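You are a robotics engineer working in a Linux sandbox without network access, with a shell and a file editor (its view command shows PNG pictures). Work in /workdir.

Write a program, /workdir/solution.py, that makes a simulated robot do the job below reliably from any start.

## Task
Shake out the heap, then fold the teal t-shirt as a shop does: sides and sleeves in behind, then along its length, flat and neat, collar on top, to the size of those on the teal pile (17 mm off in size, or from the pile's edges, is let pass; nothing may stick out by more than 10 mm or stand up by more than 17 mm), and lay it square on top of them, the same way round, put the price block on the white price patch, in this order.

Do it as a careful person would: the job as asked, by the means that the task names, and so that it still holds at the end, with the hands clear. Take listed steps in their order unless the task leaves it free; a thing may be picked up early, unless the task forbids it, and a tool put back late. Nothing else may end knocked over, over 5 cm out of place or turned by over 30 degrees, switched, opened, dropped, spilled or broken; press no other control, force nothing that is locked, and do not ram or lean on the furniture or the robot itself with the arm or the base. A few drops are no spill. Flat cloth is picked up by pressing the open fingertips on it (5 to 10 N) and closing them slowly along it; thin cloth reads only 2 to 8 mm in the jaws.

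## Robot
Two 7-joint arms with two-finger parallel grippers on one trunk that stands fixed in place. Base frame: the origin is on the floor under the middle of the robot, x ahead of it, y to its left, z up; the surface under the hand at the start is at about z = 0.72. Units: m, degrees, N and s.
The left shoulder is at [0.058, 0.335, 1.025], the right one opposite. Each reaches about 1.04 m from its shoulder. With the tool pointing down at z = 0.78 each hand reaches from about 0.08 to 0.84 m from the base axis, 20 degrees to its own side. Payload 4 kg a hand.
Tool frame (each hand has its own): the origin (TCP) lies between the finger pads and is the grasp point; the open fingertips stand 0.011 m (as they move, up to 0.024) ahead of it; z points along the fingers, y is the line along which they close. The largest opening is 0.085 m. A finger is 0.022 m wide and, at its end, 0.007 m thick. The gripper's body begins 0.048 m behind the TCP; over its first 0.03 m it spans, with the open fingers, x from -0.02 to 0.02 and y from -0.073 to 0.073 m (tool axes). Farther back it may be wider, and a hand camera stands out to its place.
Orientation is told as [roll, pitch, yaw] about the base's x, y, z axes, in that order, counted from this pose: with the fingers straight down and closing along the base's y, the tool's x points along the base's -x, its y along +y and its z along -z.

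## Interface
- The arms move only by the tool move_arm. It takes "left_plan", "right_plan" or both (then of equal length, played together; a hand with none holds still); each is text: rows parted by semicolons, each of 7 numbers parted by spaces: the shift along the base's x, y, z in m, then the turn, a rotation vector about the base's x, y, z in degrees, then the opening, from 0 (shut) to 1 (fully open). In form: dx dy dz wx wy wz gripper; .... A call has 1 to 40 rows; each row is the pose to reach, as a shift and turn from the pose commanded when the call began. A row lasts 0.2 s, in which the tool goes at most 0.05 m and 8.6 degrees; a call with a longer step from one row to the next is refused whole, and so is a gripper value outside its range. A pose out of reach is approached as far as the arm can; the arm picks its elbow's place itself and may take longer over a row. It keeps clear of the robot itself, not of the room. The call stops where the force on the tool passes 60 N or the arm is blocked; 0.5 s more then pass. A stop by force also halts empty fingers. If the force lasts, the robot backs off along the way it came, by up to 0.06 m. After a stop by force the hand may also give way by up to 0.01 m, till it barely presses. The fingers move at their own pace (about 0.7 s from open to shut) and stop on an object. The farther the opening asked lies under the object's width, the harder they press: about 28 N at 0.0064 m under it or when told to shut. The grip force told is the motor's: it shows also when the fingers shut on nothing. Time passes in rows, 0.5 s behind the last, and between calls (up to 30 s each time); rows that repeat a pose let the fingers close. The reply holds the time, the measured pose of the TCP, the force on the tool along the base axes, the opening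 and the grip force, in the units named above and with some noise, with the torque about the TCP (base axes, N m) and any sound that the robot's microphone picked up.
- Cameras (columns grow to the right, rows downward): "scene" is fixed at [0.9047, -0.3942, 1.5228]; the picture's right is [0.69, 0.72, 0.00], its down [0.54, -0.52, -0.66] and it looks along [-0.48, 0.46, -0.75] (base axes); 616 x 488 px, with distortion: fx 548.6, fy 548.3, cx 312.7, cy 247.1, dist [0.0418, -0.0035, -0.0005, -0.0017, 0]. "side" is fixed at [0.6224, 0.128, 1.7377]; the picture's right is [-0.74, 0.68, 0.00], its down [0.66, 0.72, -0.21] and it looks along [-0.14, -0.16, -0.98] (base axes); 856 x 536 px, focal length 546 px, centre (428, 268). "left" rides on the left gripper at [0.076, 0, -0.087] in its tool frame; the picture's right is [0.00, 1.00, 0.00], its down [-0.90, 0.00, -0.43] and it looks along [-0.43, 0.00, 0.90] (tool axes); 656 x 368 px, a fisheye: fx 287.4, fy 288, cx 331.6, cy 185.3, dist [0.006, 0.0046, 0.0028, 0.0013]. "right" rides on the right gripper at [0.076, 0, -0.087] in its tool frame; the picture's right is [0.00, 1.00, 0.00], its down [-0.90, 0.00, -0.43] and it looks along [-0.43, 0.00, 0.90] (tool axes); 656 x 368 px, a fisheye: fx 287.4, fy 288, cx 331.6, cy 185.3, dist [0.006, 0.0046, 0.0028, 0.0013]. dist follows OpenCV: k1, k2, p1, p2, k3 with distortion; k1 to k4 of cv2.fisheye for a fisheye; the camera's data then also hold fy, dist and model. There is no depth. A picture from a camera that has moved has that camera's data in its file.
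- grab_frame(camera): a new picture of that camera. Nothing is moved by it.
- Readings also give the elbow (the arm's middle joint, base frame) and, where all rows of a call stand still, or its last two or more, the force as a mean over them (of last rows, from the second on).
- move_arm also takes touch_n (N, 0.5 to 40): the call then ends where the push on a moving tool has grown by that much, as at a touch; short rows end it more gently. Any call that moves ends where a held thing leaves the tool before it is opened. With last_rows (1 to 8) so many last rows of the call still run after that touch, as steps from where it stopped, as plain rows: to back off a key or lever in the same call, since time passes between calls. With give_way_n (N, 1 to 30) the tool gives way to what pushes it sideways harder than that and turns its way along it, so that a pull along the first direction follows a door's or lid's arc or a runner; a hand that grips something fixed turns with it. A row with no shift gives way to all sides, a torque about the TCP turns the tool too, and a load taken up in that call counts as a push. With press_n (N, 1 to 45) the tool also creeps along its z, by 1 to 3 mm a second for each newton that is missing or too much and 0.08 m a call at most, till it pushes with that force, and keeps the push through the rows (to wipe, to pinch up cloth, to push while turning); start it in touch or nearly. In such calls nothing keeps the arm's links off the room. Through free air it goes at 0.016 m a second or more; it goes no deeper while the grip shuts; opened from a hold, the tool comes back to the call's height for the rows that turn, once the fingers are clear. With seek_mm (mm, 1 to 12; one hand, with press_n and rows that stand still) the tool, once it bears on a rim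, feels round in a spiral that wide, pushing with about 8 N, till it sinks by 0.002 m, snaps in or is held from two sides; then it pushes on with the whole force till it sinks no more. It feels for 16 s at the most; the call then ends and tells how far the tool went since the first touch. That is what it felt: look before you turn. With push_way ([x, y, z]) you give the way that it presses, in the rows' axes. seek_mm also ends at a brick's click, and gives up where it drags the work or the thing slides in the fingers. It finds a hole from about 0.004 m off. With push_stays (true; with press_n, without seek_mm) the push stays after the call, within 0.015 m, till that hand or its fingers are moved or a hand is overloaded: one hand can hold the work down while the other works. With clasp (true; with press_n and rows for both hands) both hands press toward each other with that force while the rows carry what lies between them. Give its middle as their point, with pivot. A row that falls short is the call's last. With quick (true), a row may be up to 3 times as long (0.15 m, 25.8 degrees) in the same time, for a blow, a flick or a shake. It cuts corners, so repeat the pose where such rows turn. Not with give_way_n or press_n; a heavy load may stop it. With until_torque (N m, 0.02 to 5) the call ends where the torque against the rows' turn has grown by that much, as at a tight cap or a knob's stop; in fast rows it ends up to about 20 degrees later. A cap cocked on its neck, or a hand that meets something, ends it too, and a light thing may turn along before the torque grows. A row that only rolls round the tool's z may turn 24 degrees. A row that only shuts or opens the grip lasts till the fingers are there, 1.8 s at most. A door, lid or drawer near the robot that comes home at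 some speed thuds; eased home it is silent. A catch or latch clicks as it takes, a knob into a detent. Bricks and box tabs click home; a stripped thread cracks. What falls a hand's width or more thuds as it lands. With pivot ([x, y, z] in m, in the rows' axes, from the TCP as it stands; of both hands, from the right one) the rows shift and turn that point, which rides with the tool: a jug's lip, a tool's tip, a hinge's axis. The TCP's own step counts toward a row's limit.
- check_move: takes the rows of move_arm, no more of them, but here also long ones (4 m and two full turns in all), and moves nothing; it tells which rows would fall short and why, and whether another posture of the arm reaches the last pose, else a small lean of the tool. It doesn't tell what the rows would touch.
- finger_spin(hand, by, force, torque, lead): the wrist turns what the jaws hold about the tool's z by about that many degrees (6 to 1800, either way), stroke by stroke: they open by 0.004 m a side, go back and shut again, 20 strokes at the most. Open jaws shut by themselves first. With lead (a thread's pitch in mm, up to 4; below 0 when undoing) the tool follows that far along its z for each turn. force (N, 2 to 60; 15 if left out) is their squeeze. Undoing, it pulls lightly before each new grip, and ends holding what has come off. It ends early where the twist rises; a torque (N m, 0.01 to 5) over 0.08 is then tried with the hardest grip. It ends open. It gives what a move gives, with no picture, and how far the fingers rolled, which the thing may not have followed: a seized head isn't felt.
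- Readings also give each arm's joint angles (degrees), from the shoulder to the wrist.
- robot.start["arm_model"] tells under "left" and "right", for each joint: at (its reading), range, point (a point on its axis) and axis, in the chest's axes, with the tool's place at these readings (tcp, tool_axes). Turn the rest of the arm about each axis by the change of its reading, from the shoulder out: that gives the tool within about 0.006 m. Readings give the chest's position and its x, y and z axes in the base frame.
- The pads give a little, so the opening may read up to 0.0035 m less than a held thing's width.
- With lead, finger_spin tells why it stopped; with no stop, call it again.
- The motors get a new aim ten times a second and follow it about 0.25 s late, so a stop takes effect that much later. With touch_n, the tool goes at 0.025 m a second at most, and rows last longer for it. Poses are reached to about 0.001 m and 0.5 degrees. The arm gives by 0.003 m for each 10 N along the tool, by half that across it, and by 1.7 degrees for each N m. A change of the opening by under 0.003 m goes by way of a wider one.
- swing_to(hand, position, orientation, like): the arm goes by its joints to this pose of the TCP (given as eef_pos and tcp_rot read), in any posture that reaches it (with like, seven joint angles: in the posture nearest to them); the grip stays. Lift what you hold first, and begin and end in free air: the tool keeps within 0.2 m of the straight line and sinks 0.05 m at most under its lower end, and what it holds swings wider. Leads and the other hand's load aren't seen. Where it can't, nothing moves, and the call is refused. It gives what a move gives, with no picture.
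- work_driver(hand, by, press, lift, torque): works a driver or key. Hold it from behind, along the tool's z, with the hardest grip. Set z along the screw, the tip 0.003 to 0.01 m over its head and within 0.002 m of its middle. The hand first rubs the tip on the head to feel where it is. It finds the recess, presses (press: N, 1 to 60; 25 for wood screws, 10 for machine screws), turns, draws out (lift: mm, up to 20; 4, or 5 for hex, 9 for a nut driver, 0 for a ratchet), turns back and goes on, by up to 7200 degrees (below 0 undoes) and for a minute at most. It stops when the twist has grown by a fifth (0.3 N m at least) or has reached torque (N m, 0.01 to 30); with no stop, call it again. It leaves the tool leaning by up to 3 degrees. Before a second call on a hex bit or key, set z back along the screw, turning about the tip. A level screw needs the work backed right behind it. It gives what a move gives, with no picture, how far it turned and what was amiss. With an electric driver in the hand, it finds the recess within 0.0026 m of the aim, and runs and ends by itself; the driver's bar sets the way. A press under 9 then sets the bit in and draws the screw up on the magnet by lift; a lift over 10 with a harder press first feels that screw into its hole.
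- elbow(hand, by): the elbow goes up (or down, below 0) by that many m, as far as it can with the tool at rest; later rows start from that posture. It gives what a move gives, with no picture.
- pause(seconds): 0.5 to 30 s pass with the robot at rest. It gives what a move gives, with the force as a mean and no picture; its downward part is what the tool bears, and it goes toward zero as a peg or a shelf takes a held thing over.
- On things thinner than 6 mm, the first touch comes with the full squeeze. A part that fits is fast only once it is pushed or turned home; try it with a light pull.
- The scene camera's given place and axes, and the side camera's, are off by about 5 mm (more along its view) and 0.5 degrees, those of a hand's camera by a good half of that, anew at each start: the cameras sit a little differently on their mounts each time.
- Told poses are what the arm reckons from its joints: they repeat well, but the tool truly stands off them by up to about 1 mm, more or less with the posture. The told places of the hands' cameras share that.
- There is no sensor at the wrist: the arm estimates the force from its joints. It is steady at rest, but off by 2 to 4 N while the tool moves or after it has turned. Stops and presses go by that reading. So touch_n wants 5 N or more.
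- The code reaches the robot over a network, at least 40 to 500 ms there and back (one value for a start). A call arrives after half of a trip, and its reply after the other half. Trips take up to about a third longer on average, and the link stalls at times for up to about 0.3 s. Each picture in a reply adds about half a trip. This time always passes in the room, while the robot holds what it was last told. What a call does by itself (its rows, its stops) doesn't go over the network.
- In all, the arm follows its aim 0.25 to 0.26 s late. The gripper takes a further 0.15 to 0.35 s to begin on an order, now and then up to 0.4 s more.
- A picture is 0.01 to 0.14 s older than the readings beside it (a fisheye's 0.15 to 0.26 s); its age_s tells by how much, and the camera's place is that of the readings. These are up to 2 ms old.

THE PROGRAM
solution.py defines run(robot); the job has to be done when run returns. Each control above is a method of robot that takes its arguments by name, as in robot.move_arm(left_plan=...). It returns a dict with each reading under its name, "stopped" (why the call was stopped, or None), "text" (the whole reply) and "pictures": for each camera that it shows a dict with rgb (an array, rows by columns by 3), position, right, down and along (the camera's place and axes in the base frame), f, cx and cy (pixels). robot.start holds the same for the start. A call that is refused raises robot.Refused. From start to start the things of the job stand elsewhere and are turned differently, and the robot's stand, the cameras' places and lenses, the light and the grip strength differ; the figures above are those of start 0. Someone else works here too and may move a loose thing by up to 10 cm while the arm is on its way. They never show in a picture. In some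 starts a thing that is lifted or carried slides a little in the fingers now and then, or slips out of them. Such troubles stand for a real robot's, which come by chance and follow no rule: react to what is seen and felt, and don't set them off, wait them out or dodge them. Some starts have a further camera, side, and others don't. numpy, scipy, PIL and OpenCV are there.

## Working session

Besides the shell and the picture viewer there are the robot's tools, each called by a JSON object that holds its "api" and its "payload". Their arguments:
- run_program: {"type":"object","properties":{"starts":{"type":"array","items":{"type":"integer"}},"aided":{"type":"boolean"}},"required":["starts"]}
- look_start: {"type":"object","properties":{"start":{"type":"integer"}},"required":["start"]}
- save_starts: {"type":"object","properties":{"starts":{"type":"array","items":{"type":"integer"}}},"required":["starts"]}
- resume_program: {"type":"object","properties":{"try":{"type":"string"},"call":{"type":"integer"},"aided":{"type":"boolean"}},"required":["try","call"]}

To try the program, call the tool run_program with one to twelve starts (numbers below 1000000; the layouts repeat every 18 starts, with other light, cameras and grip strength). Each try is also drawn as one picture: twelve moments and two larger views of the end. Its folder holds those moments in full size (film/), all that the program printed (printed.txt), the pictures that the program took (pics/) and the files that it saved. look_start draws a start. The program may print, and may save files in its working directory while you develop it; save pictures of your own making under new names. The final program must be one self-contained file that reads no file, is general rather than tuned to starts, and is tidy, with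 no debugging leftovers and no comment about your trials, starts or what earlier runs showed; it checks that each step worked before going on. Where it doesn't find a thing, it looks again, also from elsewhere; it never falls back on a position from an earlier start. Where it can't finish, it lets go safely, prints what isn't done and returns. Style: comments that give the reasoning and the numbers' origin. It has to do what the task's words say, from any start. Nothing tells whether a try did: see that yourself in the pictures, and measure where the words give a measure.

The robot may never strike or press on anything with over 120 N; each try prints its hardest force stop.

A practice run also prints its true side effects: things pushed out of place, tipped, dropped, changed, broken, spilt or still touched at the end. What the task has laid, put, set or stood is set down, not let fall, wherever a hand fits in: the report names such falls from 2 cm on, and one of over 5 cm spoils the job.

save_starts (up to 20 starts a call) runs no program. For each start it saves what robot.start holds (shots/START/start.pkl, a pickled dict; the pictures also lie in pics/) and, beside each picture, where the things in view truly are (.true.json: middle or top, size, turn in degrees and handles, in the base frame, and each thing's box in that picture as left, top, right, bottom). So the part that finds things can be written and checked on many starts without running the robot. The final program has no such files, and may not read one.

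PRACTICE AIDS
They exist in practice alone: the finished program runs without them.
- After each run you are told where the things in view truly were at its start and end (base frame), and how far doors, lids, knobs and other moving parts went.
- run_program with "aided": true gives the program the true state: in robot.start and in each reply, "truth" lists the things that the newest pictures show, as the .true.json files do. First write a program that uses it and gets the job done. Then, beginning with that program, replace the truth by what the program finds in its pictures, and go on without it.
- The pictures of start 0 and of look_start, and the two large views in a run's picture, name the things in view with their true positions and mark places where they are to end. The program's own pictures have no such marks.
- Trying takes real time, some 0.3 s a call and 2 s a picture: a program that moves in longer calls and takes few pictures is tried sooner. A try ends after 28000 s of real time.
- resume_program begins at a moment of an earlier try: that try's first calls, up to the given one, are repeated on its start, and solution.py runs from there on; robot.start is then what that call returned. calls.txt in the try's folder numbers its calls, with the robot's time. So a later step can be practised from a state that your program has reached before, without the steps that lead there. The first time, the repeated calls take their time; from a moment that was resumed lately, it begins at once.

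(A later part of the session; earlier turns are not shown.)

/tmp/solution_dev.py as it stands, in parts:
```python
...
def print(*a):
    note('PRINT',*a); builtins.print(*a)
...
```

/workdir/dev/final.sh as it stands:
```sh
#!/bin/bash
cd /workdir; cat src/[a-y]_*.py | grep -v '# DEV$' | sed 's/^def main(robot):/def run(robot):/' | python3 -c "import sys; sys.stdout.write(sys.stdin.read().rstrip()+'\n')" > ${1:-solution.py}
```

```bash
cd /workdir && cp solution.py /tmp/solution_dev.py && bash dev/final.sh && wc solution.py && grep -n "note(\|report(\|SHIFT\|DEV\|open(\|imwrite\|savez\|truth\|pickle" solution.py; awk 'length>120' solution.py | head; python3 -c "import ast;ast.parse(open('solution.py').read());print('ok')"; sed -n 1,330p solution.py
```

```text
 1294  8331 62292 solution.py
765:def lies_open(cloth):
821:        if cloth and lies_open(cloth):
ok
"""Shake out a t-shirt, fold it as a shop does, lay it on the pile and set the price block on its patch.

1. Spreading. Cloth that hangs by one tip shows another tip as its lowest point. Shaken between the two and laid
   down, the shirt shows its shoulders; taken by these and drawn over the table, it lies open with the print up.
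2. Sides. Two pinches lift a fold line, so that the side hangs down, and lay it back over that side. The side and
   its sleeve thus go in behind, and the shirt is never turned over.
3. Length. Two pinches lift the cross fold in the same way and lay both halves on the pile, the collar on top.
4. Block. Neither arm reaches both the block and the patch with its fingers down, so it changes hands on the table.

All is found in the hands' pictures, which are the nearest and the best calibrated. Each step is checked by sight
or by the jaws' width; after a setback the work goes on from what the next picture shows.
Units are m, degrees, N and s; places are in the base frame unless a Frame is named.
"""
import contextlib
import re

import cv2
import numpy as np
from scipy import ndimage, optimize
from scipy.spatial.transform import Rotation

# ---------------------------------------------------------------------------------------------------- Moving

HANDS = ("left", "right")
OTHER = {"left": "right", "right": "left"}
SIDE = {"left": 1, "right": -1}
UP = np.array([0.0, 0.0, 1.0])

# From the robot's description and its arm model.
TABLE = 0.72
SHOULDER = {h: np.array([0.058, 0.335 * SIDE[h], 1.025]) for h in HANDS}
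UPPER_ARM, FOREARM, HAND = 0.421, 0.314, 0.31
FINGERS_DOWN = np.diag([-1.0, 1.0, -1.0])
FULL_OPENING = 0.085

# The wrist stays 35 mm short of a straight arm, near which the joints would have to race.
REACH = 0.70

# The table begins at x = 0.485. Its free part lies between the pile's board on the right and a wall at y = 0.5,
# and all the spreading and folding is laid out round the middle of that part.
MIDDLE = np.array([0.75, 0.10])

# One go at the shirt takes some 300 s. A poor fold is done anew within the time of four, and all ends after eight.
LAST_REDO, TIME_LIMIT = 1200, 2400


class Setback(Exception):
    """A step has not worked; the text says what was seen or felt."""


class GiveUp(Exception):
    """A step has been tried again and again, and is given up."""


def unit(v):
    return np.asarray(v, float) / np.linalg.norm(v)


def heading(degrees):
    return np.array([np.cos(np.radians(degrees)), np.sin(np.radians(degrees))])


def bearing(v):
    return np.degrees(np.arctan2(v[1], v[0]))


def wrap(degrees, period=360):
    return (degrees + period / 2) % period - period / 2


def above(xy, height):
    return np.array([xy[0], xy[1], TABLE + height])


def tool(azimuth, lean, bank=0):
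    """Tool axes: the fingers lean from straight down toward an azimuth and close across it, the camera on top."""
    turn = Rotation.from_euler("ZXY", [azimuth, bank, -lean], degrees=True).as_matrix()
    return turn @ FINGERS_DOWN @ Rotation.from_euler("z", 180, degrees=True).as_matrix()


def tip_ahead(opening):
    """How far the fingertips stand ahead of the TCP: an arc of 57 mm that gives the told 24 to 11 mm."""
    return 0.024 - 0.057 + np.sqrt(0.057 ** 2 - (opening * FULL_OPENING / 2 - 0.006) ** 2)


def tips_at(point, axes, opening=0.0):
    """The pose that brings the fingertips to a point; leaning, they touch by an edge, half their width aside."""
    edge = -0.011 * np.clip(axes[2, 0] / 0.15, -1, 1) * axes[:, 0]
    return np.asarray(point) - tip_ahead(opening) * axes[:, 2] - edge, axes, opening


def wrist_distance(hand, pose):
    return np.linalg.norm(pose[0] - HAND * pose[1][:, 2] - SHOULDER[hand])


def reach(hand, point, opening=0.0, lean=0, azimuth=None, bank=0):
    """The pose with the fingertips at a point, leaning as asked or as much more as the arm's length demands."""
    point = np.asarray(point)
    if azimuth is None:
        azimuth = bearing(point - SHOULDER[hand])
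    for angle in np.arange(lean, 100):
        pose = tips_at(point, tool(azimuth, angle, bank), opening)
        if wrist_distance(hand, pose) < REACH:
            return pose
    raise Setback("a place is out of the %s arm's reach" % hand)


def elbow_up_joints(hand, pose):
    """Joint angles for a pose with the elbow straight above the line from shoulder to wrist."""
    wrist = pose[0] - HAND * pose[1][:, 2] - SHOULDER[hand]
    span, way = np.linalg.norm(wrist), unit(wrist)
    along = (UPPER_ARM ** 2 - FOREARM ** 2 + span ** 2) / (2 * span)
    elbow = along * way + np.sqrt(UPPER_ARM ** 2 - along ** 2) * unit(UP - way * way[2])
    # The joints come in pairs, a twist and a bend, each of which aims one link; the seventh rolls the tool.
    frame, angles = np.eye(3), []
    for link in (elbow, wrist - elbow, pose[1][:, 2]):
        local = frame.T @ unit(link)
        angles += [bearing(local), np.degrees(np.arccos(local[2]))]
        frame = frame @ Rotation.from_euler("ZY", angles[-2:], degrees=True).as_matrix()
    angles.append(bearing(-frame.T @ pose[1][:, 0]))
    s = SIDE[hand]
    return np.array(angles) * [-s, 1, s, 1, s, 1, s]


class Arms:
    """Moves the hands through absolute poses (TCP, axes, opening) and keeps the last readings."""

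    def __init__(self, robot):
        self.robot = robot
        self.last = robot.start
        self.opening = {h: min(1.0, self.width(h) / FULL_OPENING) for h in HANDS}

    def pose(self, hand):
        turn = Rotation.from_euler("xyz", self.last[hand + "_tcp_rot"], degrees=True)
        return np.array(self.last[hand + "_eef_pos"]), turn.as_matrix() @ FINGERS_DOWN, self.opening[hand]

    def tips(self, hand):
        tcp, axes, opening = self.pose(hand)
        return tcp - tips_at(np.zeros(3), axes, opening)[0]

    def shifted(self, hand, shift=(0, 0, 0), opening=None):
        tcp, axes, now = self.pose(hand)
        return tcp + shift, axes, now if opening is None else opening

    def width(self, hand):
        return self.last[hand + "_width"]

    def holds(self, hand):
        """Even a tip of cloth reads 1 mm or more in shut jaws; empty ones read none."""
        return self.opening[hand] == 0 and self.width(hand) > 0.0005

    def check_hold(self, *hands):
        for hand in hands:
            if not self.holds(hand):
                raise Setback("the %s hand holds nothing" % hand)

    def check_time(self):
        if self.last["t"] > TIME_LIMIT:
            raise GiveUp("the time for trying again is used up")

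    def look(self, camera):
        """A picture may be 0.26 s older than its camera's told place, so the hand rests first."""
        self.last = self.robot.pause(seconds=0.5)
        return self.robot.grab_frame(camera=camera)["pictures"][camera]

    def swing(self, hand, pose):
        """Goes to a pose by the joints, so as to end with the elbow up; where that is refused, in a straight line."""
        angles = Rotation.from_matrix(pose[1] @ FINGERS_DOWN).as_euler("xyz", degrees=True)
        try:
            self.last = self.robot.swing_to(hand=hand, position=pose[0].tolist(), orientation=angles.tolist(),
                                            like=elbow_up_joints(hand, pose).tolist())
        except self.robot.Refused:
            self.move({hand: (*pose[:2], self.opening[hand])})

    def move(self, *steps, speed=0.24, **options):
        """Runs through steps, each a pose for one or both hands and, if need be, its least number of "rows"."""
        rows = self.rows_through(steps, speed)
        while rows:
            hands, done = list(rows[0]), min(len(rows), 40)
            plans = {h + "_plan": "; ".join(self.row_text(h, row[h]) for row in rows[:done]) for h in hands}
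            self.last = self.robot.move_arm(**plans, **options)
            stop = self.last["stopped"] or ""
            stop_row = re.search(r"row (\d+)", stop)
            done = max(1, min(done, int(stop_row[1]))) if stop_row else done
            self.opening.update({h: rows[done - 1][h][2] for h in hands})
            rows = rows[done:]
            # Cloth that open fingers have only pressed on is also told as leaving the tool.
            if "left the tool" in stop and all(self.opening[h] > 0 or self.holds(h) for h in hands):
                continue
            if stop and "touch_n" in options:
                return
            if stop:
                raise Setback("a move was %s" % stop)

    def rows_through(self, steps, speed):
        """Cuts the steps into rows of 0.2 s; 0.24 m/s and 8 degrees a row keep just under a row's limits."""
        now = {h: self.pose(h) for h in HANDS if any(h in step for step in steps)}
        rows = []
        for step in steps:
            goal = {h: step.get(h, now[h]) for h in now}
            turn = {h: Rotation.from_matrix(goal[h][1] @ now[h][1].T).as_rotvec() for h in now}
            count = int(np.ceil(max(step.get("rows", 1),
                                    *(np.linalg.norm(goal[h][0] - now[h][0]) / (0.2 * speed) for h in now),
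                                    *(np.degrees(np.linalg.norm(turn[h])) / 8 for h in now))))
            for part in np.arange(1, count + 1) / count:
                rows.append({h: (now[h][0] + part * (goal[h][0] - now[h][0]),
                                 Rotation.from_rotvec(part * turn[h]).as_matrix() @ now[h][1],
                                 now[h][2] + part * (goal[h][2] - now[h][2])) for h in now})
            now = goal
        return rows

    def row_text(self, hand, pose):
        tcp, axes, _ = self.pose(hand)
        turn = Rotation.from_matrix(pose[1] @ axes.T).as_rotvec(degrees=True)
        return " ".join("%.5f" % v for v in (*(pose[0] - tcp), *turn, np.clip(pose[2], 0, 1)))


def rest_pose(hand):
    return reach(hand, [0.60, 0.21 * SIDE[hand], 1.08], 1.0, 25)


def aside_pose(hand):
    """A pose that leaves the middle of the table, and the view of it, to the other hand."""
    return rest_pose(hand) if hand == "right" else tips_at([0.56, 0.335, 1.04], tool(0, 25), 1.0)


def withdraw(arms):
    """Brings both arms to rest with the elbows up; the hand that is nearer to the other's side goes first."""
    for hand in sorted(HANDS, key=lambda h: SIDE[h] * arms.tips(h)[1]):
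        arms.swing(hand, rest_pose(hand))


def look_down(arms, hand, place):
    """A picture with the open fingertips at a place; the lean about undoes the camera's tilt of 25 degrees."""
    arms.move({hand: tips_at(place, tool(0, 23), 1.0), OTHER[hand]: aside_pose(OTHER[hand])})
    return arms.look(hand)


def pinch(arms, grips, opening=0.42, dwell=1):
    """Presses the open fingertips on the cloth at {hand: (place, axes)}, shuts them slowly and lifts a little.

    The arm gives 3 mm for 10 N, so an aim 3 mm under the table presses as hard as cloth wants.
    """
    def at(height, gap, rows=1):
        return {**{h: tips_at(above(xy, height), axes, gap) for h, (xy, axes) in grips.items()}, "rows": rows}

    arms.move(at(0.10, opening), at(0.015, opening), at(-0.003, opening, 2), at(-0.003, opening, dwell),
              at(-0.003, opening / 2), at(-0.003, 0), at(-0.003, 0), at(0.002, 0), at(0.012, 0))
    arms.check_hold(*grips)


def unpinch(arms, hands, opening):
    """Undoes a pinch: the fingertips go down on the cloth and spread it out again as they open."""
    def at(height, gap):
        return {h: tips_at(above(arms.tips(h), height), arms.pose(h)[1], gap) for h in hands}

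    arms.move(at(0.004, 0), at(0.002, opening / 2), at(0.002, opening), at(0.003, opening), at(0.1, opening))


# ---------------------------------------------------------------------------------------------------- Seeing

# Pictures are resampled on level maps of the table with 1 mm cells, so that a radius in cells reads in mm and an
# area in square mm. A map is true for whatever lies at the height for which it is made.
CELL = 0.001
MAP_CORNER = np.array([0.40, -0.45])
MAP = MAP_CORNER + CELL * np.moveaxis(np.indices((800, 950)), 0, -1)

# The things' own measures, taken in such maps. Half of the flat shirt's outline, as (from the hem, from the middle
# line), runs over the hem's corner, the armpit, the sleeve's two corners, the shoulder and the collar.
HALF_SHIRT = np.array([(0.0, 0.0), (0.0, 0.157), (0.23, 0.154), (0.219, 0.198), (0.298, 0.247),
                       (0.373, 0.137), (0.403, 0.062), (0.415, 0.052), (0.402, 0.028), (0.399, 0.0)])
SHIRT = np.vstack([HALF_SHIRT, HALF_SHIRT[-2:0:-1] * [1, -1]])
HEM_CORNER, SLEEVE_TIP, SLEEVE_HEAD = HALF_SHIRT[[1, 4, 5]]
SHIRT_LENGTH = HALF_SHIRT[:, 0].max()
PRINT_PLACE, PRINT_AREA = np.array([0.266, 0.0]), np.pi * 0.062 ** 2
BLOCK_SIZE, BLOCK_HEIGHT = np.array([0.05, 0.03]), 0.03
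PATCH_SIZE, BOARD_HEIGHT = np.array([0.09, 0.07]), 0.009


class Frame:
    """A place and a heading on the table: its coordinates are (ahead, to the left)."""

    def __init__(self, origin, angle):
        self.origin, self.angle = np.asarray(origin, float), wrap(angle)
        self.axes = np.array([heading(angle), heading(angle + 90)])

    def world(self, local):
        return self.origin + np.asarray(local) @ self.axes

    def local(self, world):
        return (np.asarray(world) - self.origin) @ self.axes.T


def project(picture, points):
    """Pixels of base-frame points in a hand camera's picture (OpenCV's fisheye model)."""
    offset = np.asarray(points) - picture["position"]
    x, y, z = (offset @ np.asarray(picture[axis]) for axis in ("right", "down", "along"))
    radius = np.hypot(x, y) + 1e-12
    angle = np.arctan2(radius, z)
    scale = angle * np.polyval([*picture["dist"][::-1], 1], angle ** 2) / radius
    return np.stack([picture["f"] * x * scale + picture["cx"], picture["fy"] * y * scale + picture["cy"]], -1)


def sample(picture, points):
    """The colours that a picture shows at a grid of points; black outside it."""
    pixels = project(picture, points).astype(np.float32)
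    return cv2.remap(np.asarray(picture["rgb"], np.float32), pixels, None, cv2.INTER_LINEAR)


def level(grid, z):
    return np.concatenate([grid, np.full(grid.shape[:-1] + (1,), z)], -1)


def at_places(field, places):
    return ndimage.map_coordinates(field, np.moveaxis((places - MAP_CORNER) / CELL, -1, 0), order=1, mode="nearest")


def blur(image, sigma):
    return cv2.GaussianBlur(image.astype(np.float32), (0, 0), sigma)


def disc(radius):
    return cv2.getStructuringElement(cv2.MORPH_ELLIPSE, (2 * radius + 1,) * 2)


def opened(mask, radius):
    return cv2.morphologyEx(mask.astype(np.uint8), cv2.MORPH_OPEN, disc(radius)) > 0


def closed(mask, radius):
```

```bash
cd /workdir && sed -n 330,720p solution.py
```

```text
def closed(mask, radius):
    return cv2.morphologyEx(mask.astype(np.uint8), cv2.MORPH_CLOSE, disc(radius)) > 0


def blobs(mask, least):
    """The connected parts of a mask with at least so many cells, largest first."""
    labels, _ = ndimage.label(mask)
    sizes = np.bincount(labels.ravel())[1:]
    return [labels == 1 + i for i in np.argsort(-sizes) if sizes[i] >= least]


def outline(mask):
    contours, _ = cv2.findContours(mask.astype(np.uint8), cv2.RETR_EXTERNAL, cv2.CHAIN_APPROX_NONE)
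    if not contours:
        raise Setback("the pictures show no outline where one should be")
    return MAP_CORNER + CELL * max(contours, key=len)[:, 0, ::-1]


def hull(places):
    """The mask of the convex hull of places."""
    corners = cv2.convexHull(np.asarray(places, np.float32))[:, 0]
    cells = np.round((corners - MAP_CORNER) / CELL).astype(np.int32)[:, ::-1]
    return cv2.fillPoly(np.zeros(MAP.shape[:2], np.uint8), [cells], 1) > 0


def rectangle(mask):
    """The smallest rectangle round a mask: a frame along its long side, and its length and width."""
    centre, size, angle = cv2.minAreaRect(outline(mask).astype(np.float32))
    if size[0] < size[1]:
        size, angle = size[::-1], angle + 90
    return Frame(centre, wrap(angle, 180)), np.array(size)


def is_teal(colours):
    """Green and blue well over red, the reverse of wood; ratios hold in any light, and 3 counts cover the grain."""
    r, g, b = np.moveaxis(blur(colours, 1), -1, 0)
    return (g - r > 0.1 * (g + r) + 3) & (b - r > 0.08 * (b + r) + 3) & (b < 1.5 * g)


def teal_parts(colours, but=False):
    """The teal things in a map, each with its dark print, which may reach to its edge.

    Even heaped, a shirt covers 25000 square mm; what covers under a fifth of that is something else.
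    """
    red, green, blue = np.moveaxis(blur(colours, 1), -1, 0)
    parts = []
    for teal in blobs(opened(is_teal(colours) & ~np.asarray(but), 2), 5000):
        dark = (green < 0.7 * np.median(green[teal])) & (red < 1.25 * blue) & hull(outline(teal))
        # The print's bright petals, up to 40 mm wide, are bridged; thin shadows are not.
        ink = closed(opened(dark & ~teal, 3), 25)
        parts += blobs(opened(ndimage.binary_fill_holes(closed(teal | dark | ink, 2)), 3), 1)[:1]
    return parts


def find_print(colours, mask):
    """The middle of the round print within a mask, and the share of it that shows."""
    parts = blobs(ndimage.binary_fill_holes(opened(~is_teal(colours) & mask, 2)), 150)
    if not parts:
        return None, 0.0
    return MAP[parts[0]].mean(0), parts[0].sum() * CELL ** 2 / PRINT_AREA


def upright_grid(picture, centre, half_width, bottom, top):
    """A grid of points round a centre in the upright plane that faces the camera."""
    across = np.append(heading(bearing(centre - picture["position"]) + 90), 0)
    z, s = np.meshgrid(np.arange(bottom, top, CELL), np.arange(-half_width, half_width, CELL), indexing="ij")
    return centre + z[..., None] * UP + s[..., None] * across


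def silhouette(picture):
    """The picture with 1 where hanging cloth shows and 0 elsewhere.

    Its underside, lit only by the wood, loses its blue; so what is dark, greenish and near teal counts too.
    """
    red, green, _ = np.moveaxis(blur(picture["rgb"], 1), -1, 0)
    teal = opened(is_teal(picture["rgb"]), 2)
    shaded = (green > red + 1) & (green < 0.6 * np.percentile(green, 80))
    return dict(picture, rgb=opened(teal | shaded & ndimage.binary_dilation(teal, iterations=60), 2))


def lowest_tip(view, holder):
    """The lowest cloth under a hand, as if it hung as far away as that hand; the shirt's diagonal is 0.5 m."""
    grid = upright_grid(view, holder, 0.15, -0.58, -0.2)
    parts = blobs(sample(view, grid) > 0.5, 500)
    if not parts:
        raise Setback("no cloth hangs under the hand")
    # The grid runs upward, so the first point is the lowest; a second tip beside it is left out of the mean.
    points = grid[parts[0]]
    offsets = points - points[0]
    return points[(offsets[:, 2] < 0.003) & (np.linalg.norm(offsets, axis=1) < 0.025)].mean(0)


def tip_in_depth(view, others, tip):
    """Slides a tip along one view's ray till the others show the same cloth round it.

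    Tips hang within some 0.1 m of the plumb line, so that much costs a fifth of an utter mismatch.
    """
    ray = unit(tip - view["position"])

    def cost(slide):
        grid = upright_grid(view, tip + slide * ray, 0.025, -0.015, 0.025)
        a, *rest = (blur(sample(v, grid), 2) for v in (view, *others))
        return np.mean([np.sum((a - b) ** 2) / np.sum(a * a + b * b) for b in rest]) + 0.2 * (slide / 0.1) ** 2

    return tip + min(np.arange(-0.12, 0.12, 0.002), key=cost) * ray


def along_polygon(corners, step=0.005):
    return np.vstack([np.linspace(a, b, int(np.linalg.norm(b - a) / step) + 1, endpoint=False)
                      for a, b in zip(corners, np.roll(corners, -1, 0))])


def fit_shirt(mask):
    """Lays the upper part of the shirt's outline on a mask: its frame, and the share of the shoulders that fits.

    A sleeve or a side may be folded away, so misses are capped, and collar and shoulders count threefold.
    A search in steps of 8 mm and 6 degrees gives five guesses, which least squares refine.
    """
    gap = np.where(mask, ndimage.distance_transform_edt(mask), -ndimage.distance_transform_edt(~mask)) * CELL
    edge = along_polygon(SHIRT)
    edge = edge[edge[:, 0] > 0.12]
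    shoulders = edge[:, 0] > 0.365
    weight = np.where(shoulders, 3.0, 1.0)

    def misses(x):
        return at_places(gap, Frame(x[:2], x[2]).world(edge - PRINT_PLACE))

    def cost(miss, cap):
        return np.minimum(np.abs(miss), cap) @ weight

    coarse = gap[::8, ::8]
    centres = MAP[::8, ::8][(coarse > 0.02) | (coarse == coarse.max())]
    guesses = []
    for angle in range(0, 360, 6):
        costs = cost(at_places(gap, centres[:, None] + Frame((0, 0), angle).world(edge - PRINT_PLACE)), 0.02)
        guesses.append((costs.min(), *centres[costs.argmin()], angle))
    fits = [optimize.least_squares(lambda x: misses(x) * np.sqrt(weight), guess[1:], loss="cauchy", f_scale=0.005,
                                   x_scale=[0.01, 0.01, 3], diff_step=1e-3).x for guess in sorted(guesses)[:5]]
    best = min(fits, key=lambda x: cost(misses(x), 0.01))
    frame = Frame(Frame(best[:2], best[2]).world(-PRINT_PLACE), best[2])
    return frame, np.mean(np.abs(misses(best))[shoulders] < 0.006)


class Cloth:
    """The shirt, as one picture from above shows it."""

    def __init__(self, colours, mask):
        self.colours, self.mask, self.rim, self.area = colours, mask, outline(mask), mask.sum() * CELL ** 2
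        self.print_place, self.print_share = find_print(colours, mask)

    def inside(self, place, depth):
        """The nearest place that lies so deep within the outline."""
        depths = ndimage.distance_transform_edt(self.mask) * CELL
        cells = MAP[depths >= min(depth, depths.max())]
        return cells[np.linalg.norm(cells - place, axis=1).argmin()]

    def faces_up(self, shirt):
        """Whether the front is on top: the print shows or, where a flap hides it, the low seam of the neck.

        That seam dips to about 0.35 m from the hem. Unlike a wrinkle, it is darker than the cloth beside it by
        over 1.3 % along four fifths of its arc.
        """
        grey = np.log(self.colours[..., 1:].sum(-1) + 1)
        seams = blur(grey, 4) - blur(grey, 1.2)
        across = np.linspace(-0.045, 0.045, 60)

        def darkness(low, half_width, shift):
            arc = np.transpose([low + (0.403 - low) * np.abs(across / half_width) ** 2.4, across + shift])
            return np.percentile(at_places(seams, shirt.world(arc)), 20)

        arcs = np.mgrid[0.336:0.361:0.0015, 0.056:0.07:0.004, -0.012:0.013:0.002].reshape(3, -1).T
        return self.print_share > 0.05 or max(darkness(*arc) for arc in arcs) > 0.013

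    def edges(self, frame, ahead):
        """The left and the right edge, so far along a frame."""
        rim = frame.local(self.rim)
        across = rim[np.abs(rim[:, 0] - ahead) < 0.004, 1]
        if not len(across):
            raise Setback("the shirt is shorter than it should be")
        return np.array([across.max(), across.min()])

    def widths(self, frame, stations):
        return np.array([np.ptp(self.edges(frame, ahead)) for ahead in stations])

    def behind_collar(self, frame, distance):
        """The frame, shifted along itself till it lies so far behind the collar's tips."""
        return Frame(frame.world((frame.local(self.rim)[:, 0].max() - distance, 0)), frame.angle)

    def body(self):
        """For a shirt that lies stretched out, print up: the frame of its middle line, from the hem, and its length."""
        # The line begins in the middle of a band over the hem, 0.19 m behind the print, found by repeated aiming.
        cells = band = MAP[self.mask]
        for _ in range(4):
            chest = Frame(self.print_place, bearing(self.print_place - band.mean(0)))
            band = cells[np.abs(chest.local(cells)[:, 0] + 0.19) < 0.03]
            if not len(band):
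                raise Setback("the shirt is shorter than it should be")
        # It ends midway between the collar's tips, the foremost points some 50 mm to either side.
        ahead, across = chest.local(self.rim).T
        tips = [np.where(np.abs(across - side) < 0.035, ahead, -1).argmax() for side in (0.05, -0.05)]
        neck = self.rim[tips].mean(0)
        angle = bearing(neck - band.mean(0))
        return Frame(neck - SHIRT_LENGTH * heading(angle), angle), np.ptp(ahead)


def relief(pictures, grid, levels):
    """Heights over a grid of places: the level at which two pictures show the same weave, over some 12 mm."""
    greys = [dict(p, rgb=np.log(np.sum(p["rgb"], -1) + 30.0)) for p in pictures]
    costs = []
    for z in levels:
        views = [sample(p, level(grid, z)) for p in greys]
        views = [blur(v, 0.8) - blur(v, 4) for v in views]
        a, b = (v / np.sqrt(blur(v * v, 5) + 1e-5) for v in views)
        costs.append(blur((a - b) ** 2, 6))
    return levels[np.argmin(costs, 0)]


def pile_outline(pictures, z):
    """The frame and the size of a well-filled teal rectangle with the print on it, or None.

    A slanting view adds one of the pile's flanks, so only what is teal in all pictures counts.
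    The frame heads toward the collar, the end from which the print lies farther.
    """
    views = [sample(p, level(MAP, z)) for p in pictures]
    for mask in teal_parts(views[0], but=~is_teal(views[-1])):
        frame, size = rectangle(mask)
        place, share = find_print(views[0], mask)
        if share > 0.5 and 0.14 < size[1] and size[0] < 0.3 and mask.sum() * CELL ** 2 > 0.85 * size.prod():
            turn = 90 * round(wrap(bearing(frame.origin - place) - frame.angle) / 90)
            return Frame(frame.origin, frame.angle + turn), size
    return None


def white_label(picture, z, size):
    """The frame of the white rectangle of this size, to within 9 mm, at this height; None if there is none.

    White is judged against the wood in the same picture, as brighter and bluer, so light and colour cast drop out.
    """
    colours = blur(sample(picture, level(MAP, z)), 1)
    teal = is_teal(colours)
    wood = (colours[..., 0] > 1.2 * colours[..., 2] + 5) & ~teal
    if not wood.any():
        return None
    grey, blue = colours.min(-1), colours[..., 2] / (colours.sum(-1) + 1)
    neutral = (blue > np.median(blue[wood]) + 0.04) & ~teal
    for contrast in (1.3, 1.5, 1.15):
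        # Closing bridges the lettering, and opening drops specks of paint.
        mask = ndimage.binary_fill_holes(closed(neutral & (grey > contrast * np.median(grey[wood])), 7))
        for part in blobs(opened(mask & closed(neutral, 3), 6), 600):
            frame, seen = rectangle(part)
            if np.abs(seen - size).max() < 0.009 and part.sum() * CELL ** 2 > 0.8 * seen.prod():
                return frame
    return None


def price_label(picture, z):
    """The block's frame by its crimson figures, which show on white ground too; None if there are none.

    They fill 38 x 10 mm, and the block's middle lies 6 mm from theirs, toward the line of dark letters.
    """
    red, green, blue = np.moveaxis(blur(sample(picture, level(MAP, z)), 0.7), -1, 0)
    bright = red > 0.65 * cv2.dilate(red, disc(8))
    for contrast in (0.09, 0.05, 0.14):
        crimson = (red - green > contrast * (red + green) + 3) & (blue > green + 3) & bright
        for part in blobs(closed(crimson, 5), 150):
            line, size = rectangle(part)
            if np.abs(size - (0.038, 0.010)).max() < 0.005:
                rows = [line.world(np.linspace((-0.015, y), (0.015, y), 30)) for y in (0.014, -0.014)]
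                side = np.sign(at_places(green, rows[0]).std() - at_places(green, rows[1]).std())
                return Frame(line.world((0, 0.006 * side)), line.angle)
    return None


def block_in(picture):
    return white_label(picture, TABLE + BLOCK_HEIGHT, BLOCK_SIZE) or price_label(picture, TABLE + BLOCK_HEIGHT)


def patch_in(picture):
    return white_label(picture, TABLE + BOARD_HEIGHT, PATCH_SIZE)


def see_shirt(arms, pile, hands=HANDS):
    """The shirt on the table, seen from 0.5 m over it; None if neither hand's camera shows it beside the pile."""
    places = {"left": [0.59, 0.13, 1.14], "right": [0.585, 0.06, 1.12]}
    for hand in hands:
        picture = look_down(arms, hand, places[hand])
        if park_block(arms, picture):
            picture = look_down(arms, hand, places[hand])
        colours = sample(picture, level(MAP, TABLE + 0.005))
        parts = teal_parts(colours, but=pile.hides(picture, TABLE + 0.005))
        if parts:
            return Cloth(colours, parts[0])
    return None


# ---------------------------------------------------------------------------------------------------- Shaking out

# Under two fifths of the flat shirt's 0.15 square m it is a heap, whose outline tells nothing of its parts.
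HEAP_AREA = 0.06


def level_hand(target, back, aside=0.0, rise=0.0, opening=0.85):
    """The right hand so far short of a target, with the fingers level and pointing away from the shoulder."""
    azimuth = bearing(target - SHOULDER["right"])
    tcp = target + np.append(aside * heading(azimuth + 90) - back * heading(azimuth), rise)
    return {"right": (tcp, tool(bearing(tcp - SHOULDER["right"]), 90), opening)}


def locate_lowest_tip(arms, top):
    """Finds the lowest tip of the hanging shirt from three places some 0.1 m apart, each aimed by the one before."""
    tip, views = top - 0.42 * UP, []
    for back, aside, rise in ((0.2, 0.0, 0.0), (0.19, -0.075, -0.02), (0.17, 0.02, -0.05)):
        aim = np.append(tip[:2], max(tip[2], top[2] - 0.53))
        arms.move(level_hand(aim, back, aside, rise))
        arms.check_hold("left")
        views.append(silhouette(arms.look("right")))
        tip = lowest_tip(views[-1], top)
    return tip_in_depth(views[-1], views[:-1], tip)


def take_lowest_tip(arms):
    """Hangs the shirt from the left hand and grips its lowest tip with the right; returns their distance."""
    # From this height the tip hangs 0.19 m over the table, which leaves room for a level wrist.
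    hang = reach("left", [0.76, 0.12, 1.41], lean=45)
    arms.move({"left": hang, **level_hand(hang[0], 0.2, rise=-0.42)})
    for bite in (0.012, 0.018, 0.024):
        tip = locate_lowest_tip(arms, hang[0])
        # The jaws come in under the tip and rise round it, so that they can't brush it away.
        arms.move(level_hand(tip, 0.07, rise=-0.02), level_hand(tip, 0.0, rise=-0.02),
                  {**level_hand(tip, 0.0, rise=bite), "rows": 2}, level_hand(tip, 0.0, rise=bite, opening=0.0))
        if arms.holds("right"):
            break
        arms.move(level_hand(tip, 0.07, rise=bite))
    arms.check_hold(*HANDS)
    return np.linalg.norm(arms.tips("left") - arms.pose("right")[0])


def both(places, height, leans):
    return {h: reach(h, above(xy, height), lean=lean) for h, xy, lean in zip(HANDS, places, leans)}


def shake(arms, way):
    """Two quick flicks of both hands, which undo the folds that cling."""
    out = {h: arms.shifted(h, way) for h in HANDS}
    back = {h: arms.shifted(h) for h in HANDS}
    arms.move(out, back, out, back, back, speed=0.7, quick=True)
    arms.check_hold(*HANDS)


def diagonal(span):
    """Where the hands lay two tips down: only on a slant does 0.5 m fit between board and wall.

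    The cloth has 4 % of slack, so that neither hand pulls it out of the other.
    """
    near = np.array([0.54, -0.03])
    return np.array([near + 0.96 * span * heading(63), near])


def lay_diagonal(arms, span):
    """Shakes the shirt between its two tips and lays it down, drawn back as fast as it sinks, so that it trails."""
    places, away = diagonal(span), heading(63 - 90)
    high, low = (45, 30), (30, 20)
    arms.move({"left": reach("left", [0.82, 0.28, 1.28], lean=45), "right": reach("right", [0.70, 0.0, 1.0], lean=60)},
              both(places + 0.15 * away, 0.38, high))
    shake(arms, 0.08 * UP)
    # The cloth hangs 0.3 m under the hands, so it touches down as far beyond the line on which they end.
    arms.move(both(places + 0.33 * away, 0.34, high), both(places + 0.31 * away, 0.28, high),
              both(places + 0.04 * away, 0.05, low), both(places, 0.02, low))
    arms.check_hold(*HANDS)
    arms.move({h: arms.shifted(h, opening=0.5) for h in HANDS},
              {h: arms.shifted(h, (-0.03, 0.02 * SIDE[h], 0.02), 0.5) for h in HANDS},
              {h: arms.shifted(h, (-0.03, 0.0, 0.15), 0.5) for h in HANDS})


def spread_by_tips(arms, place):
    """Lifts the shirt at a place and spreads it between this and the tip that hangs lowest; returns their distance."""
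    axes = reach("left", above(place, 0), lean=10)[1]
    arms.move({"left": tips_at(above(place, 0.16), axes, 0.42), "right": aside_pose("right")})
    pinch(arms, {"left": (place, axes)})
    arms.move({"left": arms.shifted("left", 0.15 * UP)})
    span = take_lowest_tip(arms)
    lay_diagonal(arms, span)
    return span


def turned(hand, point, azimuth):
    """Tool axes at a point that head as near to an azimuth as they can; a pinch holds up to a lean of 42 degrees."""
    ways = np.linspace(azimuth, bearing(point - SHOULDER[hand]), 15)
    way = next((w for w in ways if wrist_distance(hand, tips_at(point, tool(w, 42))) < REACH), ways[-1])
    return reach(hand, point, lean=30, azimuth=way)[1]
```

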